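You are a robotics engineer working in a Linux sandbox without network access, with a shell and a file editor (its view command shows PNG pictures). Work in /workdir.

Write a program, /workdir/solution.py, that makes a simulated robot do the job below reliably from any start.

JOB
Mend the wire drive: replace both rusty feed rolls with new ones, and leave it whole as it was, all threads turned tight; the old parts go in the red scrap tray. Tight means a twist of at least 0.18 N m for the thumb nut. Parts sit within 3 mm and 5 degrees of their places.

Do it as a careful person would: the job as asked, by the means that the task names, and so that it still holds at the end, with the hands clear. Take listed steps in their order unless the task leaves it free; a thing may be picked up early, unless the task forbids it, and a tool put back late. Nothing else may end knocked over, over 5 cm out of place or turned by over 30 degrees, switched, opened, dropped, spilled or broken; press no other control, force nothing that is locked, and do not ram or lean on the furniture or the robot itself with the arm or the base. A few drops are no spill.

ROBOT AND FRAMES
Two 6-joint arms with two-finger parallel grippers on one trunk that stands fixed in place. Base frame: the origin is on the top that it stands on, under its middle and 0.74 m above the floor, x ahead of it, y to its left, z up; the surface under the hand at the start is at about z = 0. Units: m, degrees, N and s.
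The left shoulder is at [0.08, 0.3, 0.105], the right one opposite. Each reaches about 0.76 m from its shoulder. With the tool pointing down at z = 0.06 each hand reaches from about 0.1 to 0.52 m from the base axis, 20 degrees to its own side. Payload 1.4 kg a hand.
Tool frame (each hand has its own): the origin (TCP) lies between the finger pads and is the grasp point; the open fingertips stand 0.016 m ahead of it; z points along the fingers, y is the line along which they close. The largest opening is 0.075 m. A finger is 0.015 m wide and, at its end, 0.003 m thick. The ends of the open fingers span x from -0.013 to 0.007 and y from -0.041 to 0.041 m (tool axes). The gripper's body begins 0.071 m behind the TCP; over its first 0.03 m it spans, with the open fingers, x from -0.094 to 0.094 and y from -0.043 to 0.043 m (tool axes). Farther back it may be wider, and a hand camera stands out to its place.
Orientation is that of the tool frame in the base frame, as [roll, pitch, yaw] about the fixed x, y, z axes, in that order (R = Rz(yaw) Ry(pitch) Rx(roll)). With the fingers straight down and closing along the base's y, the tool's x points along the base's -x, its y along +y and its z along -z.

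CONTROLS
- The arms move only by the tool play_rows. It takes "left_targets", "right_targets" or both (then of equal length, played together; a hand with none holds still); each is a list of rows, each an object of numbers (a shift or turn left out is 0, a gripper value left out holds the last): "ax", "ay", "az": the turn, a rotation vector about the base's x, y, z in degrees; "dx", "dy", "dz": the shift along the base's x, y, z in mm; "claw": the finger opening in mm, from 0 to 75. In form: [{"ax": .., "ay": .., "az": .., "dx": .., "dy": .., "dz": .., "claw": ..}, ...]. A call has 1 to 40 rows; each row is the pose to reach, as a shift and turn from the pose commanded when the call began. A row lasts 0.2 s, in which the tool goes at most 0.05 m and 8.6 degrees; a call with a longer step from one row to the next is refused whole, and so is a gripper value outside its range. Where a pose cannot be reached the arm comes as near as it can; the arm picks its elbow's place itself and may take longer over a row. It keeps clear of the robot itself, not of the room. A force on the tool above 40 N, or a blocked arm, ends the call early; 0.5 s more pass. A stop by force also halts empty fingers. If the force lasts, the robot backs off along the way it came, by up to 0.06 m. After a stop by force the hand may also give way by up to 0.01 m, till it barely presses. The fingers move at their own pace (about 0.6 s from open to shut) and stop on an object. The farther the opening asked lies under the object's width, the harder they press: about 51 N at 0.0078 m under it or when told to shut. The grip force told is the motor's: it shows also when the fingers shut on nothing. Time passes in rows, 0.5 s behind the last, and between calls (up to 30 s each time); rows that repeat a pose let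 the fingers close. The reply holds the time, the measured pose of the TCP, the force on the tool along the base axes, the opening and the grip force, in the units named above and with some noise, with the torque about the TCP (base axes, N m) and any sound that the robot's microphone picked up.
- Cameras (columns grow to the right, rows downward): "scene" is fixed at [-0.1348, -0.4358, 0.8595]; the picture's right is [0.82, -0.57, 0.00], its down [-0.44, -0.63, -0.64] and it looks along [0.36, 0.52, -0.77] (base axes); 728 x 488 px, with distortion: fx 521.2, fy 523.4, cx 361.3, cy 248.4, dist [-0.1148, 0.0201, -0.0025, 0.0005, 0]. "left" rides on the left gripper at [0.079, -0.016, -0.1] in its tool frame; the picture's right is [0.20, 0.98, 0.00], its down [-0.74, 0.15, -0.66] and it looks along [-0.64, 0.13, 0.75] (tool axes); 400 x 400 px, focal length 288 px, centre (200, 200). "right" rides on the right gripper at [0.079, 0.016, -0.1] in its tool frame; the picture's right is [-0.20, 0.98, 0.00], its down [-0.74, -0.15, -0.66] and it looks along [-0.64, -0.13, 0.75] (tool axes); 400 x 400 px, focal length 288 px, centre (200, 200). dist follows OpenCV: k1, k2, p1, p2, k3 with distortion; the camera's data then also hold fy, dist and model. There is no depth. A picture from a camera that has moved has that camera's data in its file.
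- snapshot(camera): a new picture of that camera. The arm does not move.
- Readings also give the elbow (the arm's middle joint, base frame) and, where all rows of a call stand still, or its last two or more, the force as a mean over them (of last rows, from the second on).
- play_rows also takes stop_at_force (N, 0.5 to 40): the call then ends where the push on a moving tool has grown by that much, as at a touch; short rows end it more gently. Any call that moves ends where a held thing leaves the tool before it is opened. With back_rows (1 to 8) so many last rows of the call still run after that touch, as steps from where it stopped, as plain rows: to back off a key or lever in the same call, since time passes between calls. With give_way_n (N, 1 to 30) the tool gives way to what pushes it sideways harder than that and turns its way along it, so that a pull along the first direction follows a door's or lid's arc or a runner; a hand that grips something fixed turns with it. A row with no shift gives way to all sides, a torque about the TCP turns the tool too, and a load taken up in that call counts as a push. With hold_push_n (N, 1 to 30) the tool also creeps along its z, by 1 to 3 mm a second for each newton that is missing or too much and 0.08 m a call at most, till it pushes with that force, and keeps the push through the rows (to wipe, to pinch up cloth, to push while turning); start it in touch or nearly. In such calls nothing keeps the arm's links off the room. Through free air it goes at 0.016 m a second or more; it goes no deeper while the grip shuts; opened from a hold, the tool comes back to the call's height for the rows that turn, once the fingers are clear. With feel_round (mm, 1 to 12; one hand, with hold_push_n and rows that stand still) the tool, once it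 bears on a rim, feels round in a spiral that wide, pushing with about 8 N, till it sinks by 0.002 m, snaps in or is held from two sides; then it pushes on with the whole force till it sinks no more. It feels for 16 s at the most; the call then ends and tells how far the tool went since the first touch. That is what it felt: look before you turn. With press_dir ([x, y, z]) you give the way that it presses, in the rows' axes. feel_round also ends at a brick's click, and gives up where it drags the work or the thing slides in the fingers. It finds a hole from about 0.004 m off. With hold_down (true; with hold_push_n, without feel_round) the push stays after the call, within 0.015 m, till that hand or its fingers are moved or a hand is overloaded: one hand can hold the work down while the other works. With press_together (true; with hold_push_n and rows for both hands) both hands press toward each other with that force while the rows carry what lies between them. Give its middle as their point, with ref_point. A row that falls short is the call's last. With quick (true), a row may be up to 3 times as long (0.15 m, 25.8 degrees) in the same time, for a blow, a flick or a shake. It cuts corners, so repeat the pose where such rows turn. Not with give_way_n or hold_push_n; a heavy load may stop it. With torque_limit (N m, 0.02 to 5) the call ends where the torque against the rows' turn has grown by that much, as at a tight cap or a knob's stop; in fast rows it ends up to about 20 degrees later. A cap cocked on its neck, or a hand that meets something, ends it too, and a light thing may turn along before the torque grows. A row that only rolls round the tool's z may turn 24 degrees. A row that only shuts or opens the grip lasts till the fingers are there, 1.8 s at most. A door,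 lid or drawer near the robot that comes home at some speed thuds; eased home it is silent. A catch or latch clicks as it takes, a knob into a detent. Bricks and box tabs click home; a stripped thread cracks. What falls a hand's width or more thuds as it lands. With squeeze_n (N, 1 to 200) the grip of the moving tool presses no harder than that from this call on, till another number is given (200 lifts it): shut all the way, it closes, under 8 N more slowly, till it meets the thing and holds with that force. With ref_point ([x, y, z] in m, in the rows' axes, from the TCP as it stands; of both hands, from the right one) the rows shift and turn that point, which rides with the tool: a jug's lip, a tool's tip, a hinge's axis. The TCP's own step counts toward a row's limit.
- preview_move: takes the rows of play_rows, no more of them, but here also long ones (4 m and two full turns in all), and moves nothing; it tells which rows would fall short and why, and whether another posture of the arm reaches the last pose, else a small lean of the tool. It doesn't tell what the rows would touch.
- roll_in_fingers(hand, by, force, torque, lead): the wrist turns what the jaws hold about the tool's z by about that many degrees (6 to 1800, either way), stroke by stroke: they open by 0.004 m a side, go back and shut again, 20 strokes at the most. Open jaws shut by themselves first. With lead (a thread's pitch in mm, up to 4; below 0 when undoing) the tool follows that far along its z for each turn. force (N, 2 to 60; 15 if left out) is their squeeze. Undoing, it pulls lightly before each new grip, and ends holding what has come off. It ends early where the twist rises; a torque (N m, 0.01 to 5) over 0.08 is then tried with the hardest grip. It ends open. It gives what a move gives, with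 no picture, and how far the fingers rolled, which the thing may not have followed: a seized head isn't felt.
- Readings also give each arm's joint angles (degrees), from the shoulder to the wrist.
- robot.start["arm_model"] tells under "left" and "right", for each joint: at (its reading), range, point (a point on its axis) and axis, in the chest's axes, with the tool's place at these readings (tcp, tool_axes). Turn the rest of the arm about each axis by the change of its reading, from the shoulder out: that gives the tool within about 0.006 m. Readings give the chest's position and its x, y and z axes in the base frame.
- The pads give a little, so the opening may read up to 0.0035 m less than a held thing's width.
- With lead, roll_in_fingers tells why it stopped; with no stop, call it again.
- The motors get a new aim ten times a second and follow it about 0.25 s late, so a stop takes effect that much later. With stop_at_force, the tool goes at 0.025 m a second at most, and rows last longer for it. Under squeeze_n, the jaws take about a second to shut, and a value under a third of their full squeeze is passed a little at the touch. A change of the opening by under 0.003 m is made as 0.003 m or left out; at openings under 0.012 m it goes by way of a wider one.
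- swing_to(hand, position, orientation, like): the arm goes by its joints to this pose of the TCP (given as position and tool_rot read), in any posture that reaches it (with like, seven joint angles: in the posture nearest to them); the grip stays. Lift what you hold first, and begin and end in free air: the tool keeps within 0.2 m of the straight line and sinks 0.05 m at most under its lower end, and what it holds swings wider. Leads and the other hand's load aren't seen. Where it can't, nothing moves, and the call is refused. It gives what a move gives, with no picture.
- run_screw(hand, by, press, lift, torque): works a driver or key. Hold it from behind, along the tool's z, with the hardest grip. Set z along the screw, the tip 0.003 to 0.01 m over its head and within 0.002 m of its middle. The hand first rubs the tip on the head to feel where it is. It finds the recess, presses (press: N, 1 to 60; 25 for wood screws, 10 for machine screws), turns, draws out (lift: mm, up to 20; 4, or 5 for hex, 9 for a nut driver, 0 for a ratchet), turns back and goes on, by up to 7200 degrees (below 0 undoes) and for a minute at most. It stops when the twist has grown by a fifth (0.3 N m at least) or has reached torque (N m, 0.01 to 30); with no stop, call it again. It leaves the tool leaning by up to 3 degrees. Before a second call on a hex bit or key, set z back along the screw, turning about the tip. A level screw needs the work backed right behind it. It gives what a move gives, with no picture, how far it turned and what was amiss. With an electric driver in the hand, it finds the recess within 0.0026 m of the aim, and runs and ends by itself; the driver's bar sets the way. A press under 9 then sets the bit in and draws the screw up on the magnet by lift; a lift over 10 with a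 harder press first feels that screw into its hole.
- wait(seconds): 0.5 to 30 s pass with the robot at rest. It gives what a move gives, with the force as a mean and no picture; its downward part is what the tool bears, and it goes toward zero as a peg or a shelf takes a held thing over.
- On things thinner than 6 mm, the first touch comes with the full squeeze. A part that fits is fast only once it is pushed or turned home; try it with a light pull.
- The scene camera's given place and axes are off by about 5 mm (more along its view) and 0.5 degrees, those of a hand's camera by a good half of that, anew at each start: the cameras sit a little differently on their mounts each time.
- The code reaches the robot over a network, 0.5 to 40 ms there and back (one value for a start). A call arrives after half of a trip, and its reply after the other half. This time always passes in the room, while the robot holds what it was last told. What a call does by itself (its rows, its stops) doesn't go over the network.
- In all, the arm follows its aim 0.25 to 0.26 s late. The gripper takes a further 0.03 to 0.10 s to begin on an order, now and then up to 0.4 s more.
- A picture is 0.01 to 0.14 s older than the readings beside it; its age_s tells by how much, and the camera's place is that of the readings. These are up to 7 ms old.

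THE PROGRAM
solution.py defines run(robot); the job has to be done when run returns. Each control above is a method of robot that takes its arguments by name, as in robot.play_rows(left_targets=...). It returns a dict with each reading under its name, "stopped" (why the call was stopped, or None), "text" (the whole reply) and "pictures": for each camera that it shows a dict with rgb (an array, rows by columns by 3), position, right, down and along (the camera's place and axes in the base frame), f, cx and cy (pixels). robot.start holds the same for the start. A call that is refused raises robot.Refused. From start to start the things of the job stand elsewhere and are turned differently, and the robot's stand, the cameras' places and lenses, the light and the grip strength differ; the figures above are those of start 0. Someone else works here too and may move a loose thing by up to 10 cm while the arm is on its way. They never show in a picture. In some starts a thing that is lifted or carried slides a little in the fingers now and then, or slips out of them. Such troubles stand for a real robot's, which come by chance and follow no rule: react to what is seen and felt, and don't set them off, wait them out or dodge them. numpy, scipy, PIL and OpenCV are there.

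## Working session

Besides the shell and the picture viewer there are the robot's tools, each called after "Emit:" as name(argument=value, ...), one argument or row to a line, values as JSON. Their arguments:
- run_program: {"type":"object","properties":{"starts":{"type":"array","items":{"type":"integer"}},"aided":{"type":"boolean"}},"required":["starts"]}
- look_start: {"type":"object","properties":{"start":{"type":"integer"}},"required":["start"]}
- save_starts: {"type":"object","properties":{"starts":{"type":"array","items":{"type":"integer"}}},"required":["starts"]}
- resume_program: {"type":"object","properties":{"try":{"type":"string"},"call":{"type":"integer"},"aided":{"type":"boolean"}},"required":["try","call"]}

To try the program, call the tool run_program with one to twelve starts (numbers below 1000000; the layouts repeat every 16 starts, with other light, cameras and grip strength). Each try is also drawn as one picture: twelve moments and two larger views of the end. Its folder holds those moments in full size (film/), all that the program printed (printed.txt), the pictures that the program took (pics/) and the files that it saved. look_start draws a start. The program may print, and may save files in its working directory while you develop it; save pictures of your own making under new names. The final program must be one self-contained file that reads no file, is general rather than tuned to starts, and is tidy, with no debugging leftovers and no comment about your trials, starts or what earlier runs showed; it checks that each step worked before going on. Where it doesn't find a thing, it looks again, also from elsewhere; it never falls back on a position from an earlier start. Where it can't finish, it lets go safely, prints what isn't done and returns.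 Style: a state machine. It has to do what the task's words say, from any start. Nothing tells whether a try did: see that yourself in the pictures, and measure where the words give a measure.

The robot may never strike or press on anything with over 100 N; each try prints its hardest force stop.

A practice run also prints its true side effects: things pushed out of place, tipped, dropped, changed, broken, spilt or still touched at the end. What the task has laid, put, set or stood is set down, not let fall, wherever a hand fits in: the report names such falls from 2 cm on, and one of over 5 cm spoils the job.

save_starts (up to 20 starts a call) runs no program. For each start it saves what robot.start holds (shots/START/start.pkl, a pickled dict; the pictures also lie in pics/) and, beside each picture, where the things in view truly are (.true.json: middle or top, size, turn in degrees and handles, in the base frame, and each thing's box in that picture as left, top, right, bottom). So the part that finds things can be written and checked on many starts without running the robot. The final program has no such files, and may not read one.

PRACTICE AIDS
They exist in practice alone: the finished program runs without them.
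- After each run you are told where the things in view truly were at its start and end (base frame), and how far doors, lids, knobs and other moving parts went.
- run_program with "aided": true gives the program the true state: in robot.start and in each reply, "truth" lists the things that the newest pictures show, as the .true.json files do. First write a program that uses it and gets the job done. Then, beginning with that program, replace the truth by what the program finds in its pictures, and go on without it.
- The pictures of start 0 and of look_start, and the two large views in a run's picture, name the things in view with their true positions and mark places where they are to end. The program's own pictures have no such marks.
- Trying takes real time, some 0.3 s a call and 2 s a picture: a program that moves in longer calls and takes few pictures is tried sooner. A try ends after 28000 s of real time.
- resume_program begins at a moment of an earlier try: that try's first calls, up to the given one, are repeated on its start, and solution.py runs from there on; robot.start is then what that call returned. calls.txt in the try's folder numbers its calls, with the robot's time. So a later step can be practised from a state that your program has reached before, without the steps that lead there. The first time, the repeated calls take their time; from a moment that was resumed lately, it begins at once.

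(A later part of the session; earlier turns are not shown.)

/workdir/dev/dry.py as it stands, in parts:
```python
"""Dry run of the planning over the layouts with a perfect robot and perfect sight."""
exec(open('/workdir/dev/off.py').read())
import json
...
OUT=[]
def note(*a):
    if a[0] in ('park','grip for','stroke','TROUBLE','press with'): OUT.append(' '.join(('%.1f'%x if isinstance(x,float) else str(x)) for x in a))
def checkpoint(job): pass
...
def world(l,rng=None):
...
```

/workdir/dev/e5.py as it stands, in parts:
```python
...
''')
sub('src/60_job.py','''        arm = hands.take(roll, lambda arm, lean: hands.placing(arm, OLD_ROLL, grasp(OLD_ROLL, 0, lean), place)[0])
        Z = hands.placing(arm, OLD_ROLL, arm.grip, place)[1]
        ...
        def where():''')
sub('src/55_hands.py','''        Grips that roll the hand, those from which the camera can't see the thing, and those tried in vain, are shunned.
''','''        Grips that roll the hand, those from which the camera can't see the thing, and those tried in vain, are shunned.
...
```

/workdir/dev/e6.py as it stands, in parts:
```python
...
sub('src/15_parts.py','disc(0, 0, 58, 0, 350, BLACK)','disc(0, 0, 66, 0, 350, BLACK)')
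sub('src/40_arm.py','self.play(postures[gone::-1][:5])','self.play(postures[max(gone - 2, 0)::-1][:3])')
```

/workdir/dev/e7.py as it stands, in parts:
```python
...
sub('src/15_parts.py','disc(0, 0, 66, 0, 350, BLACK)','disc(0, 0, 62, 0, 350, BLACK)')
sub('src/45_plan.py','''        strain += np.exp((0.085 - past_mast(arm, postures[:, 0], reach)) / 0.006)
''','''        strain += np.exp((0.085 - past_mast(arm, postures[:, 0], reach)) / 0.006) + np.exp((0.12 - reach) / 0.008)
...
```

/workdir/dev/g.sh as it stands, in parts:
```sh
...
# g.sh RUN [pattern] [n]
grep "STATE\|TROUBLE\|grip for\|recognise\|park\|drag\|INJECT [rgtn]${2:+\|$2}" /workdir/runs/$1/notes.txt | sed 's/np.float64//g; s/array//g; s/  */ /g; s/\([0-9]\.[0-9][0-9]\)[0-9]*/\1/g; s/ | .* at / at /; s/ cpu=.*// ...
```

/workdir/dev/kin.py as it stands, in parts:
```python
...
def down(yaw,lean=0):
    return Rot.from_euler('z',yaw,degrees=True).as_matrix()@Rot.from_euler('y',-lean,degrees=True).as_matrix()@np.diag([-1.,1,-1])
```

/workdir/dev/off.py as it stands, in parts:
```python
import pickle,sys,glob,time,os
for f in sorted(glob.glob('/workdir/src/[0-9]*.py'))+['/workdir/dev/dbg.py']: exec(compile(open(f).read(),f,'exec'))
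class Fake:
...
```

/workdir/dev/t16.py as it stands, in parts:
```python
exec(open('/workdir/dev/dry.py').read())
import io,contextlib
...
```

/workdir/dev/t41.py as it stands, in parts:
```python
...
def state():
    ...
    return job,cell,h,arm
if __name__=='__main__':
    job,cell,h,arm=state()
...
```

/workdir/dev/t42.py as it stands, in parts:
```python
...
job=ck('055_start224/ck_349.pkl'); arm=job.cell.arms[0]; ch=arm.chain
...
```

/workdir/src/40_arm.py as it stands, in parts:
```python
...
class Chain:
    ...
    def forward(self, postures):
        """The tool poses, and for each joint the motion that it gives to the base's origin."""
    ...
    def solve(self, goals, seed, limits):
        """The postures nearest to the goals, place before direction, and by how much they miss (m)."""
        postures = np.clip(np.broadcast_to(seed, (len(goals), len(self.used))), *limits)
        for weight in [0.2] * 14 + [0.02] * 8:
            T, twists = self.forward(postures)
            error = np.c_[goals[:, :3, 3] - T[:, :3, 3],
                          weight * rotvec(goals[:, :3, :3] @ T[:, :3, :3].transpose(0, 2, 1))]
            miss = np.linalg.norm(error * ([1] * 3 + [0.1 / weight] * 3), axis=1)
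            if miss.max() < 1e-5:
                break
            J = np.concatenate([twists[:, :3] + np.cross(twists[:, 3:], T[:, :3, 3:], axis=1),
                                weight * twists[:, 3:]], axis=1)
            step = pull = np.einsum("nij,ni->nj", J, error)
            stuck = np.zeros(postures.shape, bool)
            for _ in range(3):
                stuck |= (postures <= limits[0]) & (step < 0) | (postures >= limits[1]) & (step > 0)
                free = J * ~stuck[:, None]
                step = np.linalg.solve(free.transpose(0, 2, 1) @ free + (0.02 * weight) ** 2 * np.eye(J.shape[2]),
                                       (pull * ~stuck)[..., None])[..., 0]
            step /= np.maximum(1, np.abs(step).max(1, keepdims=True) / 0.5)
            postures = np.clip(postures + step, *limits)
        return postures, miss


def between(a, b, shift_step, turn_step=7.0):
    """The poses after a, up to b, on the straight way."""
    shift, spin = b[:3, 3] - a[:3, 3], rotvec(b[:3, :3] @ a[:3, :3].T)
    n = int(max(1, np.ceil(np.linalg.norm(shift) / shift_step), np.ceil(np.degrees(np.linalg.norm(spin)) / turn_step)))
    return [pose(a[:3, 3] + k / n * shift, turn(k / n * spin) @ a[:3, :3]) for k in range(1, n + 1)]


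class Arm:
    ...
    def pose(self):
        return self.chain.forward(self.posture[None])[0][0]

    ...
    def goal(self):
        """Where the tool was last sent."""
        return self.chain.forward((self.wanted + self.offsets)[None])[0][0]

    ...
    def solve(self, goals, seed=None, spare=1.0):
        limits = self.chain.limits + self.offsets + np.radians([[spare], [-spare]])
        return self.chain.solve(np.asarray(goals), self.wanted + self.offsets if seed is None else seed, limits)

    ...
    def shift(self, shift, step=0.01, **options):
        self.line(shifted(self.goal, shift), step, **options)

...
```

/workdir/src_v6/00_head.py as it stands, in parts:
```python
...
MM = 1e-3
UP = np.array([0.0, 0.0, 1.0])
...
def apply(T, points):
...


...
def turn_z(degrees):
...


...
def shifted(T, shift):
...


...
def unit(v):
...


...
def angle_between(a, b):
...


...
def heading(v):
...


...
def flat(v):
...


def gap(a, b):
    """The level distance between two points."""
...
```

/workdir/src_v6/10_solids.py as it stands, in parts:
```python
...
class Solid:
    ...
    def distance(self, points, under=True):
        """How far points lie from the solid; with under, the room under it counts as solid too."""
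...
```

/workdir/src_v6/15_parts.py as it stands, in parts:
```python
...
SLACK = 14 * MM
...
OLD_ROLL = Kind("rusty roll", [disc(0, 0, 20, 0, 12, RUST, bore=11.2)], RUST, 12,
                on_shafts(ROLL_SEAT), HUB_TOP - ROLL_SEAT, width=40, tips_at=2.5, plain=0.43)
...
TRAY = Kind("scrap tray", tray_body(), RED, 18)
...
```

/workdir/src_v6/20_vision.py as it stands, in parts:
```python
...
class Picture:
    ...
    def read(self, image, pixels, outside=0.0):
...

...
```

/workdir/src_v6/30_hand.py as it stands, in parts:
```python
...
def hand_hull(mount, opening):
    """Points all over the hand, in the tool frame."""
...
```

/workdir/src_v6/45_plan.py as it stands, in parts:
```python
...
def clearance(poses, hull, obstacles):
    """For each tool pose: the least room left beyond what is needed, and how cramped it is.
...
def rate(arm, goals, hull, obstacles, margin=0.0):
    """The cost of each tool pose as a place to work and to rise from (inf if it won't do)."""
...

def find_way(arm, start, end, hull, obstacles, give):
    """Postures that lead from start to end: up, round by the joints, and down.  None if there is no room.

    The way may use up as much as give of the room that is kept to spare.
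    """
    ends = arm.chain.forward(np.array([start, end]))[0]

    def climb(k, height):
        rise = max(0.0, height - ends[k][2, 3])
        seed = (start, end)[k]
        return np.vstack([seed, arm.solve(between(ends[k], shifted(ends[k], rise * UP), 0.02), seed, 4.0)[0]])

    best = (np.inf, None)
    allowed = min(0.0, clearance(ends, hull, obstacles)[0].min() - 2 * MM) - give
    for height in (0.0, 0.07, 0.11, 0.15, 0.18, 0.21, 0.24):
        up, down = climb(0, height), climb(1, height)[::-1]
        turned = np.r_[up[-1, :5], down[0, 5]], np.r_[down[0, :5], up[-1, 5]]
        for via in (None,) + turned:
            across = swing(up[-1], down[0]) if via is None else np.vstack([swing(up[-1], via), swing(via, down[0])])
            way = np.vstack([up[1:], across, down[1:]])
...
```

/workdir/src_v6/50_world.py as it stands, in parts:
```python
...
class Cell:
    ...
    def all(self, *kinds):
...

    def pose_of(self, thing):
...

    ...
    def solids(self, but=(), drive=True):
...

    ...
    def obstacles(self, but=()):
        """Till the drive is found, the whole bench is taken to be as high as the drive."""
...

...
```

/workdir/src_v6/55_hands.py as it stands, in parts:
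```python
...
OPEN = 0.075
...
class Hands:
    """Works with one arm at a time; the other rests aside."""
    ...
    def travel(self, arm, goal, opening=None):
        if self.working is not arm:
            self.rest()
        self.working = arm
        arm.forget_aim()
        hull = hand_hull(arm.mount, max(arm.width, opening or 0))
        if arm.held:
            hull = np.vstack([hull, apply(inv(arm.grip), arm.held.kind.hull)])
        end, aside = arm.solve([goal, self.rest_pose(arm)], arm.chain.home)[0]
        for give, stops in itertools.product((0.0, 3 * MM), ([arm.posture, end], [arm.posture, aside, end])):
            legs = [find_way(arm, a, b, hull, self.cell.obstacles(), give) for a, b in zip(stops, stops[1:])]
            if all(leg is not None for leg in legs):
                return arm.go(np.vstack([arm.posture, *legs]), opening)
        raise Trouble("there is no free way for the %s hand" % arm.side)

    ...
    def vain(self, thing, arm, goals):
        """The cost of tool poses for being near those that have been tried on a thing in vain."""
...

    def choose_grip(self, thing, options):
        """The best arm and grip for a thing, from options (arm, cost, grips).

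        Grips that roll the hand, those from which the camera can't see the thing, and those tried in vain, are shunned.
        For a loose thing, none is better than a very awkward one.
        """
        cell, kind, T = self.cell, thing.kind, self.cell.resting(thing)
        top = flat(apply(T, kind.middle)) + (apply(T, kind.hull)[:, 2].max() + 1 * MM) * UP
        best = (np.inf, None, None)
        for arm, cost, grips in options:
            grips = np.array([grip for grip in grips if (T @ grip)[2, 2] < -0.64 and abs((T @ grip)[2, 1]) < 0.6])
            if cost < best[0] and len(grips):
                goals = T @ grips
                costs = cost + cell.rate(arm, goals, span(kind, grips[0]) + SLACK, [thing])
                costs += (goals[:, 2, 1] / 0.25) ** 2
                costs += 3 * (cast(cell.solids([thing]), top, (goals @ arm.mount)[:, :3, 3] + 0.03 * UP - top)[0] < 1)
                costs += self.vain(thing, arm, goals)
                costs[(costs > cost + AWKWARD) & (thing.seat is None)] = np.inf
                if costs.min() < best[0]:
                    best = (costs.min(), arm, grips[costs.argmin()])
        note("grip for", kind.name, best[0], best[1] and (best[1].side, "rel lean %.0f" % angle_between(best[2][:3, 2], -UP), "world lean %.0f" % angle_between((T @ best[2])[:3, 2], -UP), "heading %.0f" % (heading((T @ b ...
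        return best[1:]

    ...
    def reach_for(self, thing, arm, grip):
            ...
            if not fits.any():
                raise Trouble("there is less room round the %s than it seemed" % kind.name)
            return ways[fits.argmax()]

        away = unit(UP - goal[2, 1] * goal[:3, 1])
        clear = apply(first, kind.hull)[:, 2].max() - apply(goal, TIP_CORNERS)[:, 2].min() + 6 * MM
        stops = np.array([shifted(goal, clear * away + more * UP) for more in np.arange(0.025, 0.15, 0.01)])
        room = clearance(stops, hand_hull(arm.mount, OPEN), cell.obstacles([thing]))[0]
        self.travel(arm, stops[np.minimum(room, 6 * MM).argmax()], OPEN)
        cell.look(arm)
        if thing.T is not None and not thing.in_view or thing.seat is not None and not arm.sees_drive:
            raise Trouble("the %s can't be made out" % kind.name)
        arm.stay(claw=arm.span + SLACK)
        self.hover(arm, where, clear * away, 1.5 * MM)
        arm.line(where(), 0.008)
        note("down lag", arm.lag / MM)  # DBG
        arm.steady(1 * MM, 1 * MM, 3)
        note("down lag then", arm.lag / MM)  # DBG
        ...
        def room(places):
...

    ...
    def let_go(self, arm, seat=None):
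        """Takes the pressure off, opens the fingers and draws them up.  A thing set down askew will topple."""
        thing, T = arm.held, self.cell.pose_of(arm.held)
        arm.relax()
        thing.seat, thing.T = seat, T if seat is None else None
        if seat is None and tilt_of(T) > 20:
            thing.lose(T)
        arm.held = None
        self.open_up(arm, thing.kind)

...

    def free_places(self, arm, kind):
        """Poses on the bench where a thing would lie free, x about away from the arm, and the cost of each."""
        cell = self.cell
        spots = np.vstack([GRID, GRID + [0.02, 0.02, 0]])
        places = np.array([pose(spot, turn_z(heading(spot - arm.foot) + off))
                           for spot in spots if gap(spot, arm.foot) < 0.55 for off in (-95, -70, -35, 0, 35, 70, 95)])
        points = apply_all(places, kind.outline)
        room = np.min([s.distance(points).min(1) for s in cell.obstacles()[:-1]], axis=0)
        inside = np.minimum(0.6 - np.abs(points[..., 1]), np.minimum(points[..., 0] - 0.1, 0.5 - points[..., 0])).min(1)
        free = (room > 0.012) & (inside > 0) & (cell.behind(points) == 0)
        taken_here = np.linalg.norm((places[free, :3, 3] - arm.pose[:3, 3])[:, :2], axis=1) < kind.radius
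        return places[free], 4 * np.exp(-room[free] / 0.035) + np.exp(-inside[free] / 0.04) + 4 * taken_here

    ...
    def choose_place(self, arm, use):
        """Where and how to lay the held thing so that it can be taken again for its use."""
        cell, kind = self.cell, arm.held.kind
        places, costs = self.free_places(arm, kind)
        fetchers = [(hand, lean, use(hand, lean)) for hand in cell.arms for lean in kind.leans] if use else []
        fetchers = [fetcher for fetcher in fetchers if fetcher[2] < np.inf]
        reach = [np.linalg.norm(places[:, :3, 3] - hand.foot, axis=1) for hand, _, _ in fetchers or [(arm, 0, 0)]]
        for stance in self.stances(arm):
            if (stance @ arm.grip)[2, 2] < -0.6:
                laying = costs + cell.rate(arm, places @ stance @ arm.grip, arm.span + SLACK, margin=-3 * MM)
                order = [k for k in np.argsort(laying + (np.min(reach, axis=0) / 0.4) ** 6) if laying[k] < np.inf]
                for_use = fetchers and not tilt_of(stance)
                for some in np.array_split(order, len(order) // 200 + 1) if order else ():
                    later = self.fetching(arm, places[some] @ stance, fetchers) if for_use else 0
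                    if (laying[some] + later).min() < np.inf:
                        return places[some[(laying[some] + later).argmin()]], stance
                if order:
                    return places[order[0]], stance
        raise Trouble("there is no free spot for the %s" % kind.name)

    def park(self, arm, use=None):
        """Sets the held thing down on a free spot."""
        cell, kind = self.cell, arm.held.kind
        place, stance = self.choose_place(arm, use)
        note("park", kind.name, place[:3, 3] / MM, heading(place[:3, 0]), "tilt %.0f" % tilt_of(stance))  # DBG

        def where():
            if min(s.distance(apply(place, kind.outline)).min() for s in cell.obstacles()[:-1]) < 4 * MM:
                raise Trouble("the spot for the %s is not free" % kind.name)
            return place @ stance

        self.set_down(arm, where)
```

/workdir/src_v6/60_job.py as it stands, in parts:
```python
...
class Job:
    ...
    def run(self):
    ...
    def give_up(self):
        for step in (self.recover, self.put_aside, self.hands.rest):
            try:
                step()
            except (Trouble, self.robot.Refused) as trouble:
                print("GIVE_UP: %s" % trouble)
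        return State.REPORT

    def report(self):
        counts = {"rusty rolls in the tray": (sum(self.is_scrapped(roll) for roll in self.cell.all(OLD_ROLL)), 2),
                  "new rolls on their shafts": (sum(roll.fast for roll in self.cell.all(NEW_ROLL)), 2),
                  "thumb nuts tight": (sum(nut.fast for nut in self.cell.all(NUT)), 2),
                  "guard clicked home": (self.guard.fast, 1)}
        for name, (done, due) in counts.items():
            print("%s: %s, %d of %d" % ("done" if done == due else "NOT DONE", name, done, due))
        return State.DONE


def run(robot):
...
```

```bash
cd /workdir; python3 - <<'E'
def sub(f,a,b):
    p='/workdir/src/'+f; t=open(p).read(); assert t.count(a)==1,(f,a,t.count(a)); open(p,'w').write(t.replace(a,b))
sub('40_arm.py','''        """The postures nearest to the goals, place before direction, and by how much they miss (m)."""''',
'''        """The postures nearest to the goals, place before direction, and by how much they miss (m).

        A joint that would go beyond its limit is held there, and the step is reckoned anew without it.
        """''')
sub('55_hands.py','''        thing.seat, thing.T = seat, T if seat is None else None
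''','''        thing.seat, thing.T, thing.tried = seat, T if seat is None else None, []
''')
sub('55_hands.py','''                laying = costs + cell.rate(arm, places @ stance @ arm.grip, arm.span + SLACK, margin=-3 * MM)
''','''                goals = places @ stance @ arm.grip
                laying = costs + cell.rate(arm, goals, arm.span + SLACK, margin=-3 * MM) + self.vain(arm.held, arm, goals)
''')
sub('55_hands.py','''        place, stance = self.choose_place(arm, use)
''','''        place, stance = self.choose_place(arm, use)
        arm.held.tried.append((arm, place @ stance @ arm.grip))
''')
sub('55_hands.py','''    def free_places(self, arm, kind):''','''    def empty(self):
        """Lowers what a hand still holds onto whatever lies under it."""
        for arm in self.cell.arms:
            if arm.held and self.lower(arm, arm.pose[2, 3]):
                self.let_go(arm)

    def free_places(self, arm, kind):''')
sub('60_job.py','''(self.recover, self.put_aside, self.hands.rest)''','''(self.recover, self.put_aside, self.hands.empty, self.hands.rest)''')
E
cat > dev/mc.py <<'E'
"""mc.py first last [src]: Monte Carlo of the planning, with a perfect robot and things moved at random."""
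import sys
SRC=sys.argv[3] if len(sys.argv)>3 else 'src'
exec(open('/workdir/dev/dry.py').read().replace("open('/workdir/dev/off.py').read()","open('/workdir/dev/off.py').read().replace('/src/','/%s/'%SRC)"))
import io,contextlib as cl,traceback
def note(*a):
    if a[0] in ('park','grip for','stroke','TROUBLE','press with','drag','MOVED','STATE'): OUT.append(' '.join(('%.1f'%x if isinstance(x,float) else str(x)) for x in a))
def checkpoint(job):
    note('STATE',job.state.name)
    if len(OUT)>600: raise SystemError('loop')
RNG=[None]
def find(self,thing):
    T=thing.last_seen; thing.T=pose(flat(T[:3,3]),turn_z(heading(T[:3,0]))); thing.fallen=False; return True
Hands.find=find
def lower(self,arm,depth,*a,**k):
    if not arm.held: return True
    T=self.cell.pose_of(arm.held); z=min([s[2,3] for s in arm.held.kind.seats]) if T[2,3]>0.07 else 0.004*(gap(T[:3,3],self.cell.all(TRAY)[0].T[:3,3])<0.05)
    arm.shift((z-T[2,3])*UP); return True
Hands.lower=lower
Hands.comes_off=lambda self,arm: arm.held is None
_take=Hands.take
def take(self,thing,use):
    rng=RNG[0]; cell=self.cell
    if thing.T is not None and rng.random()<0.35 and thing.kind is not OLD_ROLL:
        for _ in range(30):
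            d=turn_z(rng.uniform(0,360))@[rng.uniform(0.03,0.1),0,0]
            T=pose(flat(thing.T[:3,3])+d,turn_z(heading(thing.T[:3,0])+rng.uniform(-20,20))); P=apply(T,thing.kind.hull)
            if min(s.distance(P).min() for s in cell.solids([thing])+cell.furniture)>0.008 and P[:,0].min()>0.0 and P[:,0].max()<0.56 and np.abs(P[:,1]).max()<0.64:
                thing.T=T; note('MOVED',thing.kind.name,T[:3,3]/MM,heading(T[:3,0])); break
    return _take(self,thing,use)
Hands.take=take
def one(seed,verbose=False):
    rng=RNG[0]=np.random.default_rng(seed); OUT.clear(); job=world(seed%16,rng); t=time.time(); buf=io.StringIO()
    try:
        with cl.redirect_stdout(buf): job.run()
    except Exception: buf.write('NOT DONE '+traceback.format_exc()[-600:])
    txt=buf.getvalue(); tr=[l for l in txt.split('\n') if l and not l.startswith('done')]
    import collections
    print(seed,'FAIL' if 'NOT DONE' in txt else 'ok','%.0fs'%(time.time()-t),'drags',sum(o.startswith('drag') for o in OUT),'parks',sum(o.startswith('park') for o in OUT),dict(collections.Counter(tr)),flush=True)
    if verbose: print('\n'.join(o[:170] for o in OUT).replace('np.float64',''))
    return job
if __name__=='__main__':
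    a,b=int(sys.argv[1]),int(sys.argv[2])
    for s in range(a,b): one(s,b-a==1)
E
export OMP_NUM_THREADS=1 OPENBLAS_NUM_THREADS=1; timeout 500 python3 dev/mc.py 0 1 | head -50
```

```text
0 ok 22s drags 0 parks 3 {}
STATE GUARD_OFF
grip for guard 1.7 ('left', 'rel lean 20', 'world lean 20', 'heading 0', 0.05)
park guard [260. 520.   0.] 84.0 tilt 0
STATE NUT_OFF
stroke left -100 100
park thumb nut [420. 440.   0.] 56.0 tilt 0
STATE NUT_OFF
stroke left -100 100
park thumb nut [360. 420.   0.] 21.5 tilt 0
STATE SCRAP_ROLL
grip for rusty roll 3.7 ('left', 'rel lean 10', 'world lean 10', 'heading -80', 0.04)
STATE SCRAP_ROLL
grip for rusty roll 3.9 ('left', 'rel lean 10', 'world lean 10', 'heading -70', 0.04)
STATE ROLL_ON
MOVED new roll [ 118.7 -208.1    0. ] -15.0
grip for new roll 6.7 ('right', 'rel lean 15', 'world lean 15', 'heading 5', 0.04)
STATE ROLL_ON
grip for new roll 5.8 ('right', 'rel lean 40', 'world lean 40', 'heading 20', 0.04)
STATE NUT_ON
grip for thumb nut 1.7 ('left', 'rel lean 0', 'world lean 0', 'heading 22', 0.029)
STATE TIGHTEN
STATE NUT_ON
grip for thumb nut 1.9 ('left', 'rel lean 0', 'world lean 0', 'heading 26', 0.029)
STATE TIGHTEN
STATE GUARD_ON
grip for guard 1.2 ('left', 'rel lean 20', 'world lean 20', 'heading 84', 0.05)
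STATE PRESS_GUARD
press with left 0.8 10.0 -60.0
STATE INSPECT
STATE REPORT
```

```bash
cd /workdir; export OMP_NUM_THREADS=1 OPENBLAS_NUM_THREADS=1; (python3 dev/mc.py 0 64 > dev/mc_a.txt 2>&1 &  python3 dev/mc.py 64 128 > dev/mc_b.txt 2>&1; wait); cat dev/mc_a.txt dev/mc_b.txt | grep -v "drags 0 parks 3 {}" | cut -c1-260; cat dev/mc_a.txt dev/mc_b.txt | wc -l
```

```text
Still running in the background as job /tmp/bash_jobs.1000/cb7b48b9f7b2 (pid 16612).
```

```bash
cat /tmp/bash_jobs.1000/cb7b48b9f7b2/stdout
```

```text
4 ok 24s drags 0 parks 4 {}
12 ok 25s drags 0 parks 3 {'ROLL_ON: there is no free way for the right hand': 1}
48 ok 39s drags 1 parks 3 {'ROLL_ON: there is no free way for the right hand': 1}
50 ok 35s drags 1 parks 3 {'NUT_ON: there is no free way for the left hand': 1}
96 ok 38s drags 1 parks 3 {'ROLL_ON: there is no free way for the right hand': 1}
115 ok 34s drags 1 parks 3 {}
122 ok 36s drags 1 parks 3 {}
128
```

```bash
cd /workdir; export OMP_NUM_THREADS=1 OPENBLAS_NUM_THREADS=1; f(){ python3 dev/mc.py $1 $(($1+1)) | grep -B5 -A4 "^drag\|TROUBLE" | grep -v "STATE" | cut -c1-150 | sed "s/^/$1 /"; }; (f 12; f 48; f 50) > dev/o1.txt & (f 96; f 115; f 122) > dev/o2.txt; wait; cat dev/o1.txt dev/o2.txt
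```

```text
12 grip for rusty roll 5.5 ('left', 'rel lean 30', 'world lean 30', 'heading -70', 0.04)
12 MOVED new roll [ 183.  -265.2    0. ] 11.7
12 grip for new roll 10.6 ('right', 'rel lean 15', 'world lean 15', 'heading -38', 0.04)
12 TROUBLE ROLL_ON there is no free way for the right hand
12 grip for new roll 14.2 ('right', 'rel lean 25', 'world lean 25', 'heading -28', 0.04)
48 grip for rusty roll 3.7 ('left', 'rel lean 10', 'world lean 10', 'heading -80', 0.04)
48 grip for rusty roll 3.9 ('left', 'rel lean 10', 'world lean 10', 'heading -70', 0.04)
48 grip for new roll 14.4 ('right', 'rel lean 25', 'world lean 25', 'heading 0', 0.04)
48 TROUBLE ROLL_ON there is no free way for the right hand
48 MOVED new roll [  91.8 -210.4    0. ] 8.2
48 grip for new roll inf None
48 grip for new roll inf None
48 grip for new roll inf None
48 drag new roll 1.7 ('right', array([  85.1, -201.4,   26.8]), array([  7.3, -41.6, -90.6]), (19.079467473282108), array([-10.4,  59.1,   0. ]))
48 grip for new roll 5.3 ('left', 'rel lean 30', 'world lean 30', 'heading -112', 0.04)
48 grip for new roll 5.9 ('right', 'rel lean 40', 'world lean 40', 'heading 20', 0.04)
50 MOVED thumb nut [151.7 247.8   0. ] 23.1
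50 grip for thumb nut inf None
50 grip for thumb nut inf None
50 grip for thumb nut 10.6 ('left', 'rel lean 10', 'world lean 10', 'heading 13', 0.029)
50 TROUBLE NUT_ON there is no free way for the left hand
50 MOVED thumb nut [105.9 244.4   0. ] 37.5
50 grip for thumb nut inf None
50 grip for thumb nut inf None
50 grip for thumb nut inf None
50 drag thumb nut 4.2 ('left', array([111.2, 238.9,  30.2]), array([-39.7,  14.5, -90.6]), (22.794874607599862), array([ 56.4, -20.5,   0. ]))
50 grip for thumb nut 5.0 ('left', 'rel lean 0', 'world lean 0', 'heading 7', 0.029)
50 grip for thumb nut 2.1 ('left', 'rel lean 0', 'world lean 0', 'heading 60', 0.029)
96 grip for rusty roll 3.8 ('left', 'rel lean 10', 'world lean 10', 'heading -80', 0.04)
96 grip for rusty roll 4.1 ('left', 'rel lean 10', 'world lean 10', 'heading -70', 0.04)
96 grip for new roll 12.6 ('right', 'rel lean 25', 'world lean 25', 'heading 0', 0.04)
96 TROUBLE ROLL_ON there is no free way for the right hand
96 grip for new roll inf None
96 grip for new roll inf None
96 grip for new roll inf None
96 drag new roll 1.9 ('right', array([ 146.5, -215.7,   28.1]), array([  7.3, -41.6, -90.6]), (121.88023267240519), array([-10.4,  59.1,   0. ]))
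96 grip for new roll 5.2 ('right', 'rel lean 10', 'world lean 10', 'heading 20', 0.04)
96 grip for new roll 5.8 ('right', 'rel lean 40', 'world lean 40', 'heading 20', 0.04)
115 MOVED thumb nut [142.7 251.3   0. ] -5.7
115 grip for thumb nut inf None
115 grip for thumb nut inf None
115 grip for thumb nut inf None
115 drag thumb nut 1.2 ('left', array([151.4, 252.6,  29.7]), array([-39.7,  14.5, -90.6]), (-82.37886965244216), array([ 56.4, -20.5,   0. ]))
115 grip for thumb nut 2.4 ('left', 'rel lean 0', 'world lean 0', 'heading 14', 0.029)
115 grip for thumb nut 1.7 ('left', 'rel lean 0', 'world lean 0', 'heading -92', 0.029)
122 MOVED new roll [ 130.1 -219.7    0. ] -6.2
122 grip for new roll inf None
122 grip for new roll inf None
122 grip for new roll inf None
122 drag new roll 1.5 ('right', array([ 136. , -211.7,   27.3]), array([ -7.3, -41.6, -90.6]), (142.37886965244212), array([10.4, 59.1,  0. ]))
122 grip for new roll 4.3 ('right', 'rel lean 10', 'world lean 10', 'heading 4', 0.04)
122 grip for new roll 4.1 ('right', 'rel lean 20', 'world lean 20', 'heading 0', 0.04)
```

```bash
cd /workdir; export OMP_NUM_THREADS=1 OPENBLAS_NUM_THREADS=1; cat > dev/t43.py <<'E'
import sys; sys.argv=sys.argv[:1]+['0','0']
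exec(open('/workdir/dev/mc.py').read().split("if __name__")[0])
_travel=Hands.travel
def travel(self,arm,goal,opening=None):
    try: return _travel(self,arm,goal,opening)
    except Trouble:
        hull=hand_hull(arm.mount,max(arm.width,opening or 0)); obs=self.cell.obstacles()
        def who(T):
            r=[clearance(T[None],hull,[s])[0][0] for s in obs]; k=int(np.argmin(r)); return '%.1f at %s'%(r[k]*1e3,obs[k].frame[:3,3]*1e3)
        q,m=arm.solve([goal],arm.chain.home); E=arm.chain.forward(q)[0][0]
        print('offsets',np.degrees(arm.offsets),'foot',arm.foot*1e3,'goal',goal[:3,3]*1e3,'miss %.1f'%(m[0]*1e3),np.degrees(q[0]-arm.offsets),who(goal),'|',who(E),file=sys.stderr)
        goals=np.array(between(E,shifted(E,0.2*UP),0.02)); qq,miss=arm.solve(goals,q[0],4.0)
        for a,m,T in zip(qq,miss,arm.chain.forward(qq)[0]): print('  ',np.degrees(a-arm.offsets),'%.1f'%(m*1e3),T[:3,3]*1e3,'%.0f'%angle_between(T[:3,2],-UP),who(T),file=sys.stderr)
        raise SystemError
Hands.travel=travel
for s in (96,48,12): one(s)
E
python3 dev/t43.py 2>&1 | cut -c1-200 | grep -v FAIL
```

```text
offsets [-0.8  1.4  1.4 -0.1  0.8 -1.1] foot [  73.4 -295.5    0. ] goal [ 151.2 -223.   119.2] miss 11.1 [ 21.3 -15.1 122.7  87.   80.   20.1] 6.4 at [  73.4 -295.5  175. ] | 0.4 at [  73.4 -295.5  1
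   [ 25.  -33.2 123.   84.   83.3  24.8] 35.9 [ 152.9 -221.8  137.6] 7 -9.2 at [  73.4 -295.5  175. ]
   [ 35.1 -37.7 116.3  84.   95.8  37.2] 65.9 [ 172.2 -220.   169.8] 16 1.2 at [  73.4 -295.5  175. ]
   [ 33.4 -39.4 111.7  84.   92.4  34.2] 79.1 [ 176.  -212.6  194.8] 21 -0.5 at [  73.4 -295.5  175. ]
   [ 39.1 -44.6 109.1  84.   99.7  39.5] 88.0 [ 176.7 -218.4  217.7] 31 -14.6 at [  73.4 -295.5  175. ]
   [ 45.5 -50.1 109.1  84.  104.2  43.3] 91.8 [ 168.3 -222.1  228.7] 37 -17.7 at [  73.4 -295.5  175. ]
   [ 46.7 -51.2 105.5  84.  105.8  43.9] 102.2 [ 169.5 -223.3  250. ] 42 -17.9 at [  73.4 -295.5  175. ]
   [ 46.7 -49.4  99.5  84.  106.4  44.4] 110.8 [ 175.2 -219.8  278.2] 46 -14.6 at [  73.4 -295.5  175. ]
   [ 41.4 -44.4  90.8  84.   99.   41.5] 119.5 [ 180.5 -204.1  312.5] 48 -3.8 at [  73.4 -295.5  175. ]
   [ 39.7 -42.8  85.7  84.   96.2  41.2] 126.7 [ 180.8 -198.9  336. ] 51 1.6 at [  73.4 -295.5  175. ]
   [ 39.6 -41.6  81.3  84.   95.1  42.3] 132.1 [ 179.9 -194.5  356.8] 54 5.1 at [  73.4 -295.5  175. ]
offsets [ 1.2  1.5  0.7 -3.2 -0.1 -1.9] foot [  76.  -295.3    0. ] goal [ 151.2 -223.   159.2] miss 74.1 [ 34.8 -38.2 118.1  87.   98.3  39.9] 6.3 at [  76.  -295.3  175. ] | 0.2 at [  76.  -295.3  1
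   [ 30.8 -46.9 117.8  84.   94.3  34.5] 20.6 [ 173.4 -221.   189.3] 26 -12.5 at [  76.  -295.3  175. ]
   [ 44.8 -48.2 112.5  84.  109.6  46. ] 38.9 [ 186.9 -218.8  222.1] 37 -20.5 at [  76.  -295.3  175. ]
   [ 44.8 -49.1 108.7  84.  109.8  44.9] 46.2 [ 188.4 -218.8  244.2] 42 -9.1 at [  76.  -295.3  175. ]
   [ 44.9 -48.8 103.9  84.  110.   43.9] 57.2 [ 190.9 -217.6  269.6] 46 -4.5 at [  76.  -295.3  175. ]
   [ 45.2 -48.2  99.1  84.  110.2  43. ] 65.4 [ 192.6 -216.3  294.1] 49 -6.3 at [  76.  -295.3  175. ]
   [ 46.4 -47.6  94.8  84.  111.5  42.9] 72.2 [ 194.  -216.1  316.7] 53 -7.9 at [  76.  -295.3  175. ]
   [ 43.2 -44.9  88.   84.  106.6  39.9] 81.3 [ 194.4 -209.1  345. ] 56 2.3 at [  76.  -295.3  175. ]
   [ 44.8 -43.7  83.6  84.  108.9  40. ] 86.7 [ 196.9 -210.3  366.6] 59 5.5 at [  76.  -295.3  175. ]
   [ 46.6 -42.5  79.5  84.  111.3  40.2] 90.8 [ 198.9 -211.7  386.1] 62 8.5 at [  76.  -295.3  175. ]
   [ 45.1 -40.1  73.9  84.  109.1  38.4] 96.5 [ 199.9 -208.3  408.4] 65 16.3 at [  76.  -295.3  175. ]
offsets [ 1.  -0.   1.  -5.7  0.4 -2.3] foot [  81.2 -292.7    0. ] goal [ 185.  -266.8  159.5] miss 64.7 [  3.7 -39.4 119.   87.   94.8  44.4] 6.6 at [  81.2 -292.7  175. ] | -7.0 at [  81.2 -292.7  
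   [  1.6 -47.8 119.   84.   92.6  41.2] 19.8 [ 208.8 -268.   191.3] 30 -16.0 at [  81.2 -292.7  175. ]
   [ 11.4 -47.5 112.5  84.  103.6  49.1] 39.7 [ 222.  -271.   226.8] 38 -18.4 at [  81.2 -292.7  175. ]
   [ 10.3 -47.9 108.3  84.  102.3  47.5] 47.6 [ 223.9 -270.4  250.3] 42 -4.7 at [  81.2 -292.7  175. ]
   [ 11.  -48.  104.3  84.  103.5  47.2] 54.7 [ 225.3 -272.1  273.4] 46 -0.0 at [  81.2 -292.7  175. ]
   [ 13.7 -47.9 100.1  84.  106.4  48.4] 63.7 [ 226.4 -272.8  297.6] 51 -1.2 at [  81.2 -292.7  175. ]
   [ 14.9 -47.1  95.7  84.  107.7  48.4] 70.4 [ 227.8 -273.2  320.8] 54 -1.1 at [  81.2 -292.7  175. ]
   [ 11.5 -44.9  89.8  84.  102.9  45.7] 77.9 [ 230.2 -268.4  346.7] 57 6.2 at [  81.2 -292.7  175. ]
   [ 12.5 -43.4  85.1  84.  104.   45.7] 83.6 [ 231.8 -268.8  369.2] 60 13.3 at [  81.2 -292.7  175. ]
   [ 14.1 -42.   80.8  84.  106.2  46.1] 88.0 [ 233.2 -270.4  389.8] 63 27.7 at [  81.2 -292.7  175. ]
   [ 15.7 -40.5  76.6  84.  107.9  46.3] 91.7 [ 234.4 -271.1  409.1] 66 34.3 at [  81.2 -292.7  175. ]
```

```bash
cd /workdir; python3 - <<'E'
def sub(f,a,b):
    p='/workdir/src/'+f; t=open(p).read(); assert t.count(a)==1,(f,a,t.count(a)); open(p,'w').write(t.replace(a,b))
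sub('55_hands.py','''        self.travel(arm, stops[np.minimum(room, 6 * MM).argmax()], OPEN)
''','''        miss = arm.solve(stops, arm.chain.home)[1]
        self.travel(arm, stops[(np.minimum(room, 6 * MM) - 0.5 * np.maximum(miss - 1 * MM, 0)).argmax()], OPEN)
''')
sub('45_plan.py','''def find_way(arm, start, end, hull, obstacles, give):
    """Postures that lead from start to end: up, round by the joints, and down.  None if there is no room.

    The way may use up as much as give of the room that is kept to spare.
    """
    ends = arm.chain.forward(np.array([start, end]))[0]

    def climb(k, height):
        rise = max(0.0, height - ends[k][2, 3])
        seed = (start, end)[k]
        return np.vstack([seed, arm.solve(between(ends[k], shifted(ends[k], rise * UP), 0.02), seed, 4.0)[0]])
''','''def find_way(arm, start, end, hull, obstacles, give, slant):
    """Postures that lead from start to end: up, round by the joints, and down.  None if there is no room.

    The way may use up as much as give of the room that is kept to spare.
    Close to the arm's own foot, it goes outward by slant as it climbs.
    """
    ends = arm.chain.forward(np.array([start, end]))[0]

    def climb(k, height):
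        out = flat(ends[k][:3, 3] - arm.foot)
        way = max(0.0, height - ends[k][2, 3]) * (UP + slant * unit(out) * (np.linalg.norm(out) < 0.2))
        seed = (start, end)[k]
        return np.vstack([seed, arm.solve(between(ends[k], shifted(ends[k], way), 0.02), seed, 4.0)[0]])
''')
sub('55_hands.py','''        for give, stops in itertools.product((0.0, 3 * MM), ([arm.posture, end], [arm.posture, aside, end])):
            legs = [find_way(arm, a, b, hull, self.cell.obstacles(), give) for a, b in zip(stops, stops[1:])]
''','''        routes = [arm.posture, end], [arm.posture, aside, end]
        for give, stops, slant in itertools.product((0.0, 3 * MM), routes, (0.0, 0.8)):
            legs = [find_way(arm, a, b, hull, self.cell.obstacles(), give, slant) for a, b in zip(stops, stops[1:])]
''')
E
cat > dev/mc2.py <<'E'
import sys; seeds=eval(sys.argv[1]); P=float(sys.argv[2]); sys.argv=sys.argv[:1]+['0','0']
exec(open('/workdir/dev/mc.py').read().split("if __name__")[0].replace('<0.35','<P'))
for s in seeds:
    one(s); print('    ',' | '.join(o.replace('grip for ','').replace("'",'')[:62] for o in OUT if o.startswith('grip for new')),flush=True)
E
export OMP_NUM_THREADS=1 OPENBLAS_NUM_THREADS=1; (python3 dev/mc2.py "range(0,160,16)" 0 > dev/o1.txt & python3 dev/mc2.py "[12,48,50,96,115,122]" 0.35 > dev/o2.txt; wait); cat dev/o1.txt dev/o2.txt | cut -c1-230
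```

```text
0 FAIL 13s drags 0 parks 3 {'NOT DONE Traceback (most recent call last):': 1, '  File "<string>", line 35, in one': 1, '  File "/workdir/src/60_job.py", line 45, in run': 1, '    self.state = getattr(self, self.state.name.lower())
     
16 FAIL 13s drags 0 parks 3 {'NOT DONE Traceback (most recent call last):': 1, '  File "<string>", line 35, in one': 1, '  File "/workdir/src/60_job.py", line 45, in run': 1, '    self.state = getattr(self, self.state.name.lower()
     
32 FAIL 13s drags 0 parks 3 {'NOT DONE Traceback (most recent call last):': 1, '  File "<string>", line 35, in one': 1, '  File "/workdir/src/60_job.py", line 45, in run': 1, '    self.state = getattr(self, self.state.name.lower()
     
48 FAIL 13s drags 0 parks 3 {'NOT DONE Traceback (most recent call last):': 1, '  File "<string>", line 35, in one': 1, '  File "/workdir/src/60_job.py", line 45, in run': 1, '    self.state = getattr(self, self.state.name.lower()
     
64 FAIL 13s drags 0 parks 3 {'NOT DONE Traceback (most recent call last):': 1, '  File "<string>", line 35, in one': 1, '  File "/workdir/src/60_job.py", line 45, in run': 1, '    self.state = getattr(self, self.state.name.lower()
     
80 FAIL 12s drags 0 parks 3 {'NOT DONE Traceback (most recent call last):': 1, '  File "<string>", line 35, in one': 1, '  File "/workdir/src/60_job.py", line 45, in run': 1, '    self.state = getattr(self, self.state.name.lower()
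     
96 FAIL 12s drags 0 parks 3 {'NOT DONE Traceback (most recent call last):': 1, '  File "<string>", line 35, in one': 1, '  File "/workdir/src/60_job.py", line 45, in run': 1, '    self.state = getattr(self, self.state.name.lower()
     
112 FAIL 12s drags 0 parks 3 {'NOT DONE Traceback (most recent call last):': 1, '  File "<string>", line 35, in one': 1, '  File "/workdir/src/60_job.py", line 45, in run': 1, '    self.state = getattr(self, self.state.name.lower(
     
128 FAIL 13s drags 0 parks 3 {'NOT DONE Traceback (most recent call last):': 1, '  File "<string>", line 35, in one': 1, '  File "/workdir/src/60_job.py", line 45, in run': 1, '    self.state = getattr(self, self.state.name.lower(
     
144 FAIL 13s drags 0 parks 3 {'NOT DONE Traceback (most recent call last):': 1, '  File "<string>", line 35, in one': 1, '  File "/workdir/src/60_job.py", line 45, in run': 1, '    self.state = getattr(self, self.state.name.lower(
     
12 FAIL 13s drags 0 parks 3 {'NOT DONE Traceback (most recent call last):': 1, '  File "<string>", line 35, in one': 1, '  File "/workdir/src/60_job.py", line 45, in run': 1, '    self.state = getattr(self, self.state.name.lower()
     
48 FAIL 13s drags 0 parks 3 {'NOT DONE Traceback (most recent call last):': 1, '  File "<string>", line 35, in one': 1, '  File "/workdir/src/60_job.py", line 45, in run': 1, '    self.state = getattr(self, self.state.name.lower()
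     
50 FAIL 12s drags 0 parks 3 {'NOT DONE Traceback (most recent call last):': 1, '  File "<string>", line 35, in one': 1, '  File "/workdir/src/60_job.py", line 45, in run': 1, '    self.state = getattr(self, self.state.name.lower()
     
96 FAIL 13s drags 0 parks 3 {'NOT DONE Traceback (most recent call last):': 1, '  File "<string>", line 35, in one': 1, '  File "/workdir/src/60_job.py", line 45, in run': 1, '    self.state = getattr(self, self.state.name.lower()
     
115 FAIL 12s drags 0 parks 3 {'NOT DONE Traceback (most recent call last):': 1, '  File "<string>", line 35, in one': 1, '  File "/workdir/src/60_job.py", line 45, in run': 1, '    self.state = getattr(self, self.state.name.lower(
     
122 FAIL 12s drags 0 parks 3 {'NOT DONE Traceback (most recent call last):': 1, '  File "<string>", line 35, in one': 1, '  File "/workdir/src/60_job.py", line 45, in run': 1, '    self.state = getattr(self, self.state.name.lower(
     
```

```bash
cd /workdir; cat dev/mc2.py; echo ------; cat dev/mc.py; wc -l src/*
```

```text
import sys; seeds=eval(sys.argv[1]); P=float(sys.argv[2]); sys.argv=sys.argv[:1]+['0','0']
exec(open('/workdir/dev/mc.py').read().split("if __name__")[0].replace('<0.35','<P'))
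for s in seeds:
    one(s); print('    ',' | '.join(o.replace('grip for ','').replace("'",'')[:62] for o in OUT if o.startswith('grip for new')),flush=True)
------
"""mc.py first last [src]: Monte Carlo of the planning, with a perfect robot and things moved at random."""
import sys
SRC=sys.argv[3] if len(sys.argv)>3 else 'src'
exec(open('/workdir/dev/dry.py').read().replace("open('/workdir/dev/off.py').read()","open('/workdir/dev/off.py').read().replace('/src/','/%s/'%SRC)"))
import io,contextlib as cl,traceback
def note(*a):
    if a[0] in ('park','grip for','stroke','TROUBLE','press with','drag','MOVED','STATE'): OUT.append(' '.join(('%.1f'%x if isinstance(x,float) else str(x)) for x in a))
def checkpoint(job):
    note('STATE',job.state.name)
    if len(OUT)>600: raise SystemError('loop')
RNG=[None]
def find(self,thing):
    T=thing.last_seen; thing.T=pose(flat(T[:3,3]),turn_z(heading(T[:3,0]))); thing.fallen=False; return True
Hands.find=find
def lower(self,arm,depth,*a,**k):
    if not arm.held: return True
    T=self.cell.pose_of(arm.held); z=min([s[2,3] for s in arm.held.kind.seats]) if T[2,3]>0.07 else 0.004*(gap(T[:3,3],self.cell.all(TRAY)[0].T[:3,3])<0.05)
    arm.shift((z-T[2,3])*UP); return True
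Hands.lower=lower
Hands.comes_off=lambda self,arm: arm.held is None
_take=Hands.take
def take(self,thing,use):
    rng=RNG[0]; cell=self.cell
    if thing.T is not None and rng.random()<0.35 and thing.kind is not OLD_ROLL:
        for _ in range(30):
            d=turn_z(rng.uniform(0,360))@[rng.uniform(0.03,0.1),0,0]
            T=pose(flat(thing.T[:3,3])+d,turn_z(heading(thing.T[:3,0])+rng.uniform(-20,20))); P=apply(T,thing.kind.hull)
            if min(s.distance(P).min() for s in cell.solids([thing])+cell.furniture)>0.008 and P[:,0].min()>0.0 and P[:,0].max()<0.56 and np.abs(P[:,1]).max()<0.64:
                thing.T=T; note('MOVED',thing.kind.name,T[:3,3]/MM,heading(T[:3,0])); break
    return _take(self,thing,use)
Hands.take=take
def one(seed,verbose=False):
    rng=RNG[0]=np.random.default_rng(seed); OUT.clear(); job=world(seed%16,rng); t=time.time(); buf=io.StringIO()
    try:
        with cl.redirect_stdout(buf): job.run()
    except Exception: buf.write('NOT DONE '+traceback.format_exc()[-600:])
    txt=buf.getvalue(); tr=[l for l in txt.split('\n') if l and not l.startswith('done')]
    import collections
    print(seed,'FAIL' if 'NOT DONE' in txt else 'ok','%.0fs'%(time.time()-t),'drags',sum(o.startswith('drag') for o in OUT),'parks',sum(o.startswith('park') for o in OUT),dict(collections.Counter(tr)),flush=True)
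    if verbose: print('\n'.join(o[:170] for o in OUT).replace('np.float64',''))
    return job
if __name__=='__main__':
    a,b=int(sys.argv[1]),int(sys.argv[2])
    for s in range(a,b): one(s,b-a==1)
   109 src/00_head.py
   117 src/10_solids.py
    98 src/15_parts.py
   324 src/20_vision.py
   130 src/25_fallen.py
   124 src/30_hand.py
   305 src/40_arm.py
    87 src/45_plan.py
   273 src/50_world.py
   502 src/55_hands.py
   203 src/58_fit.py
   264 src/60_job.py
  2536 total
```

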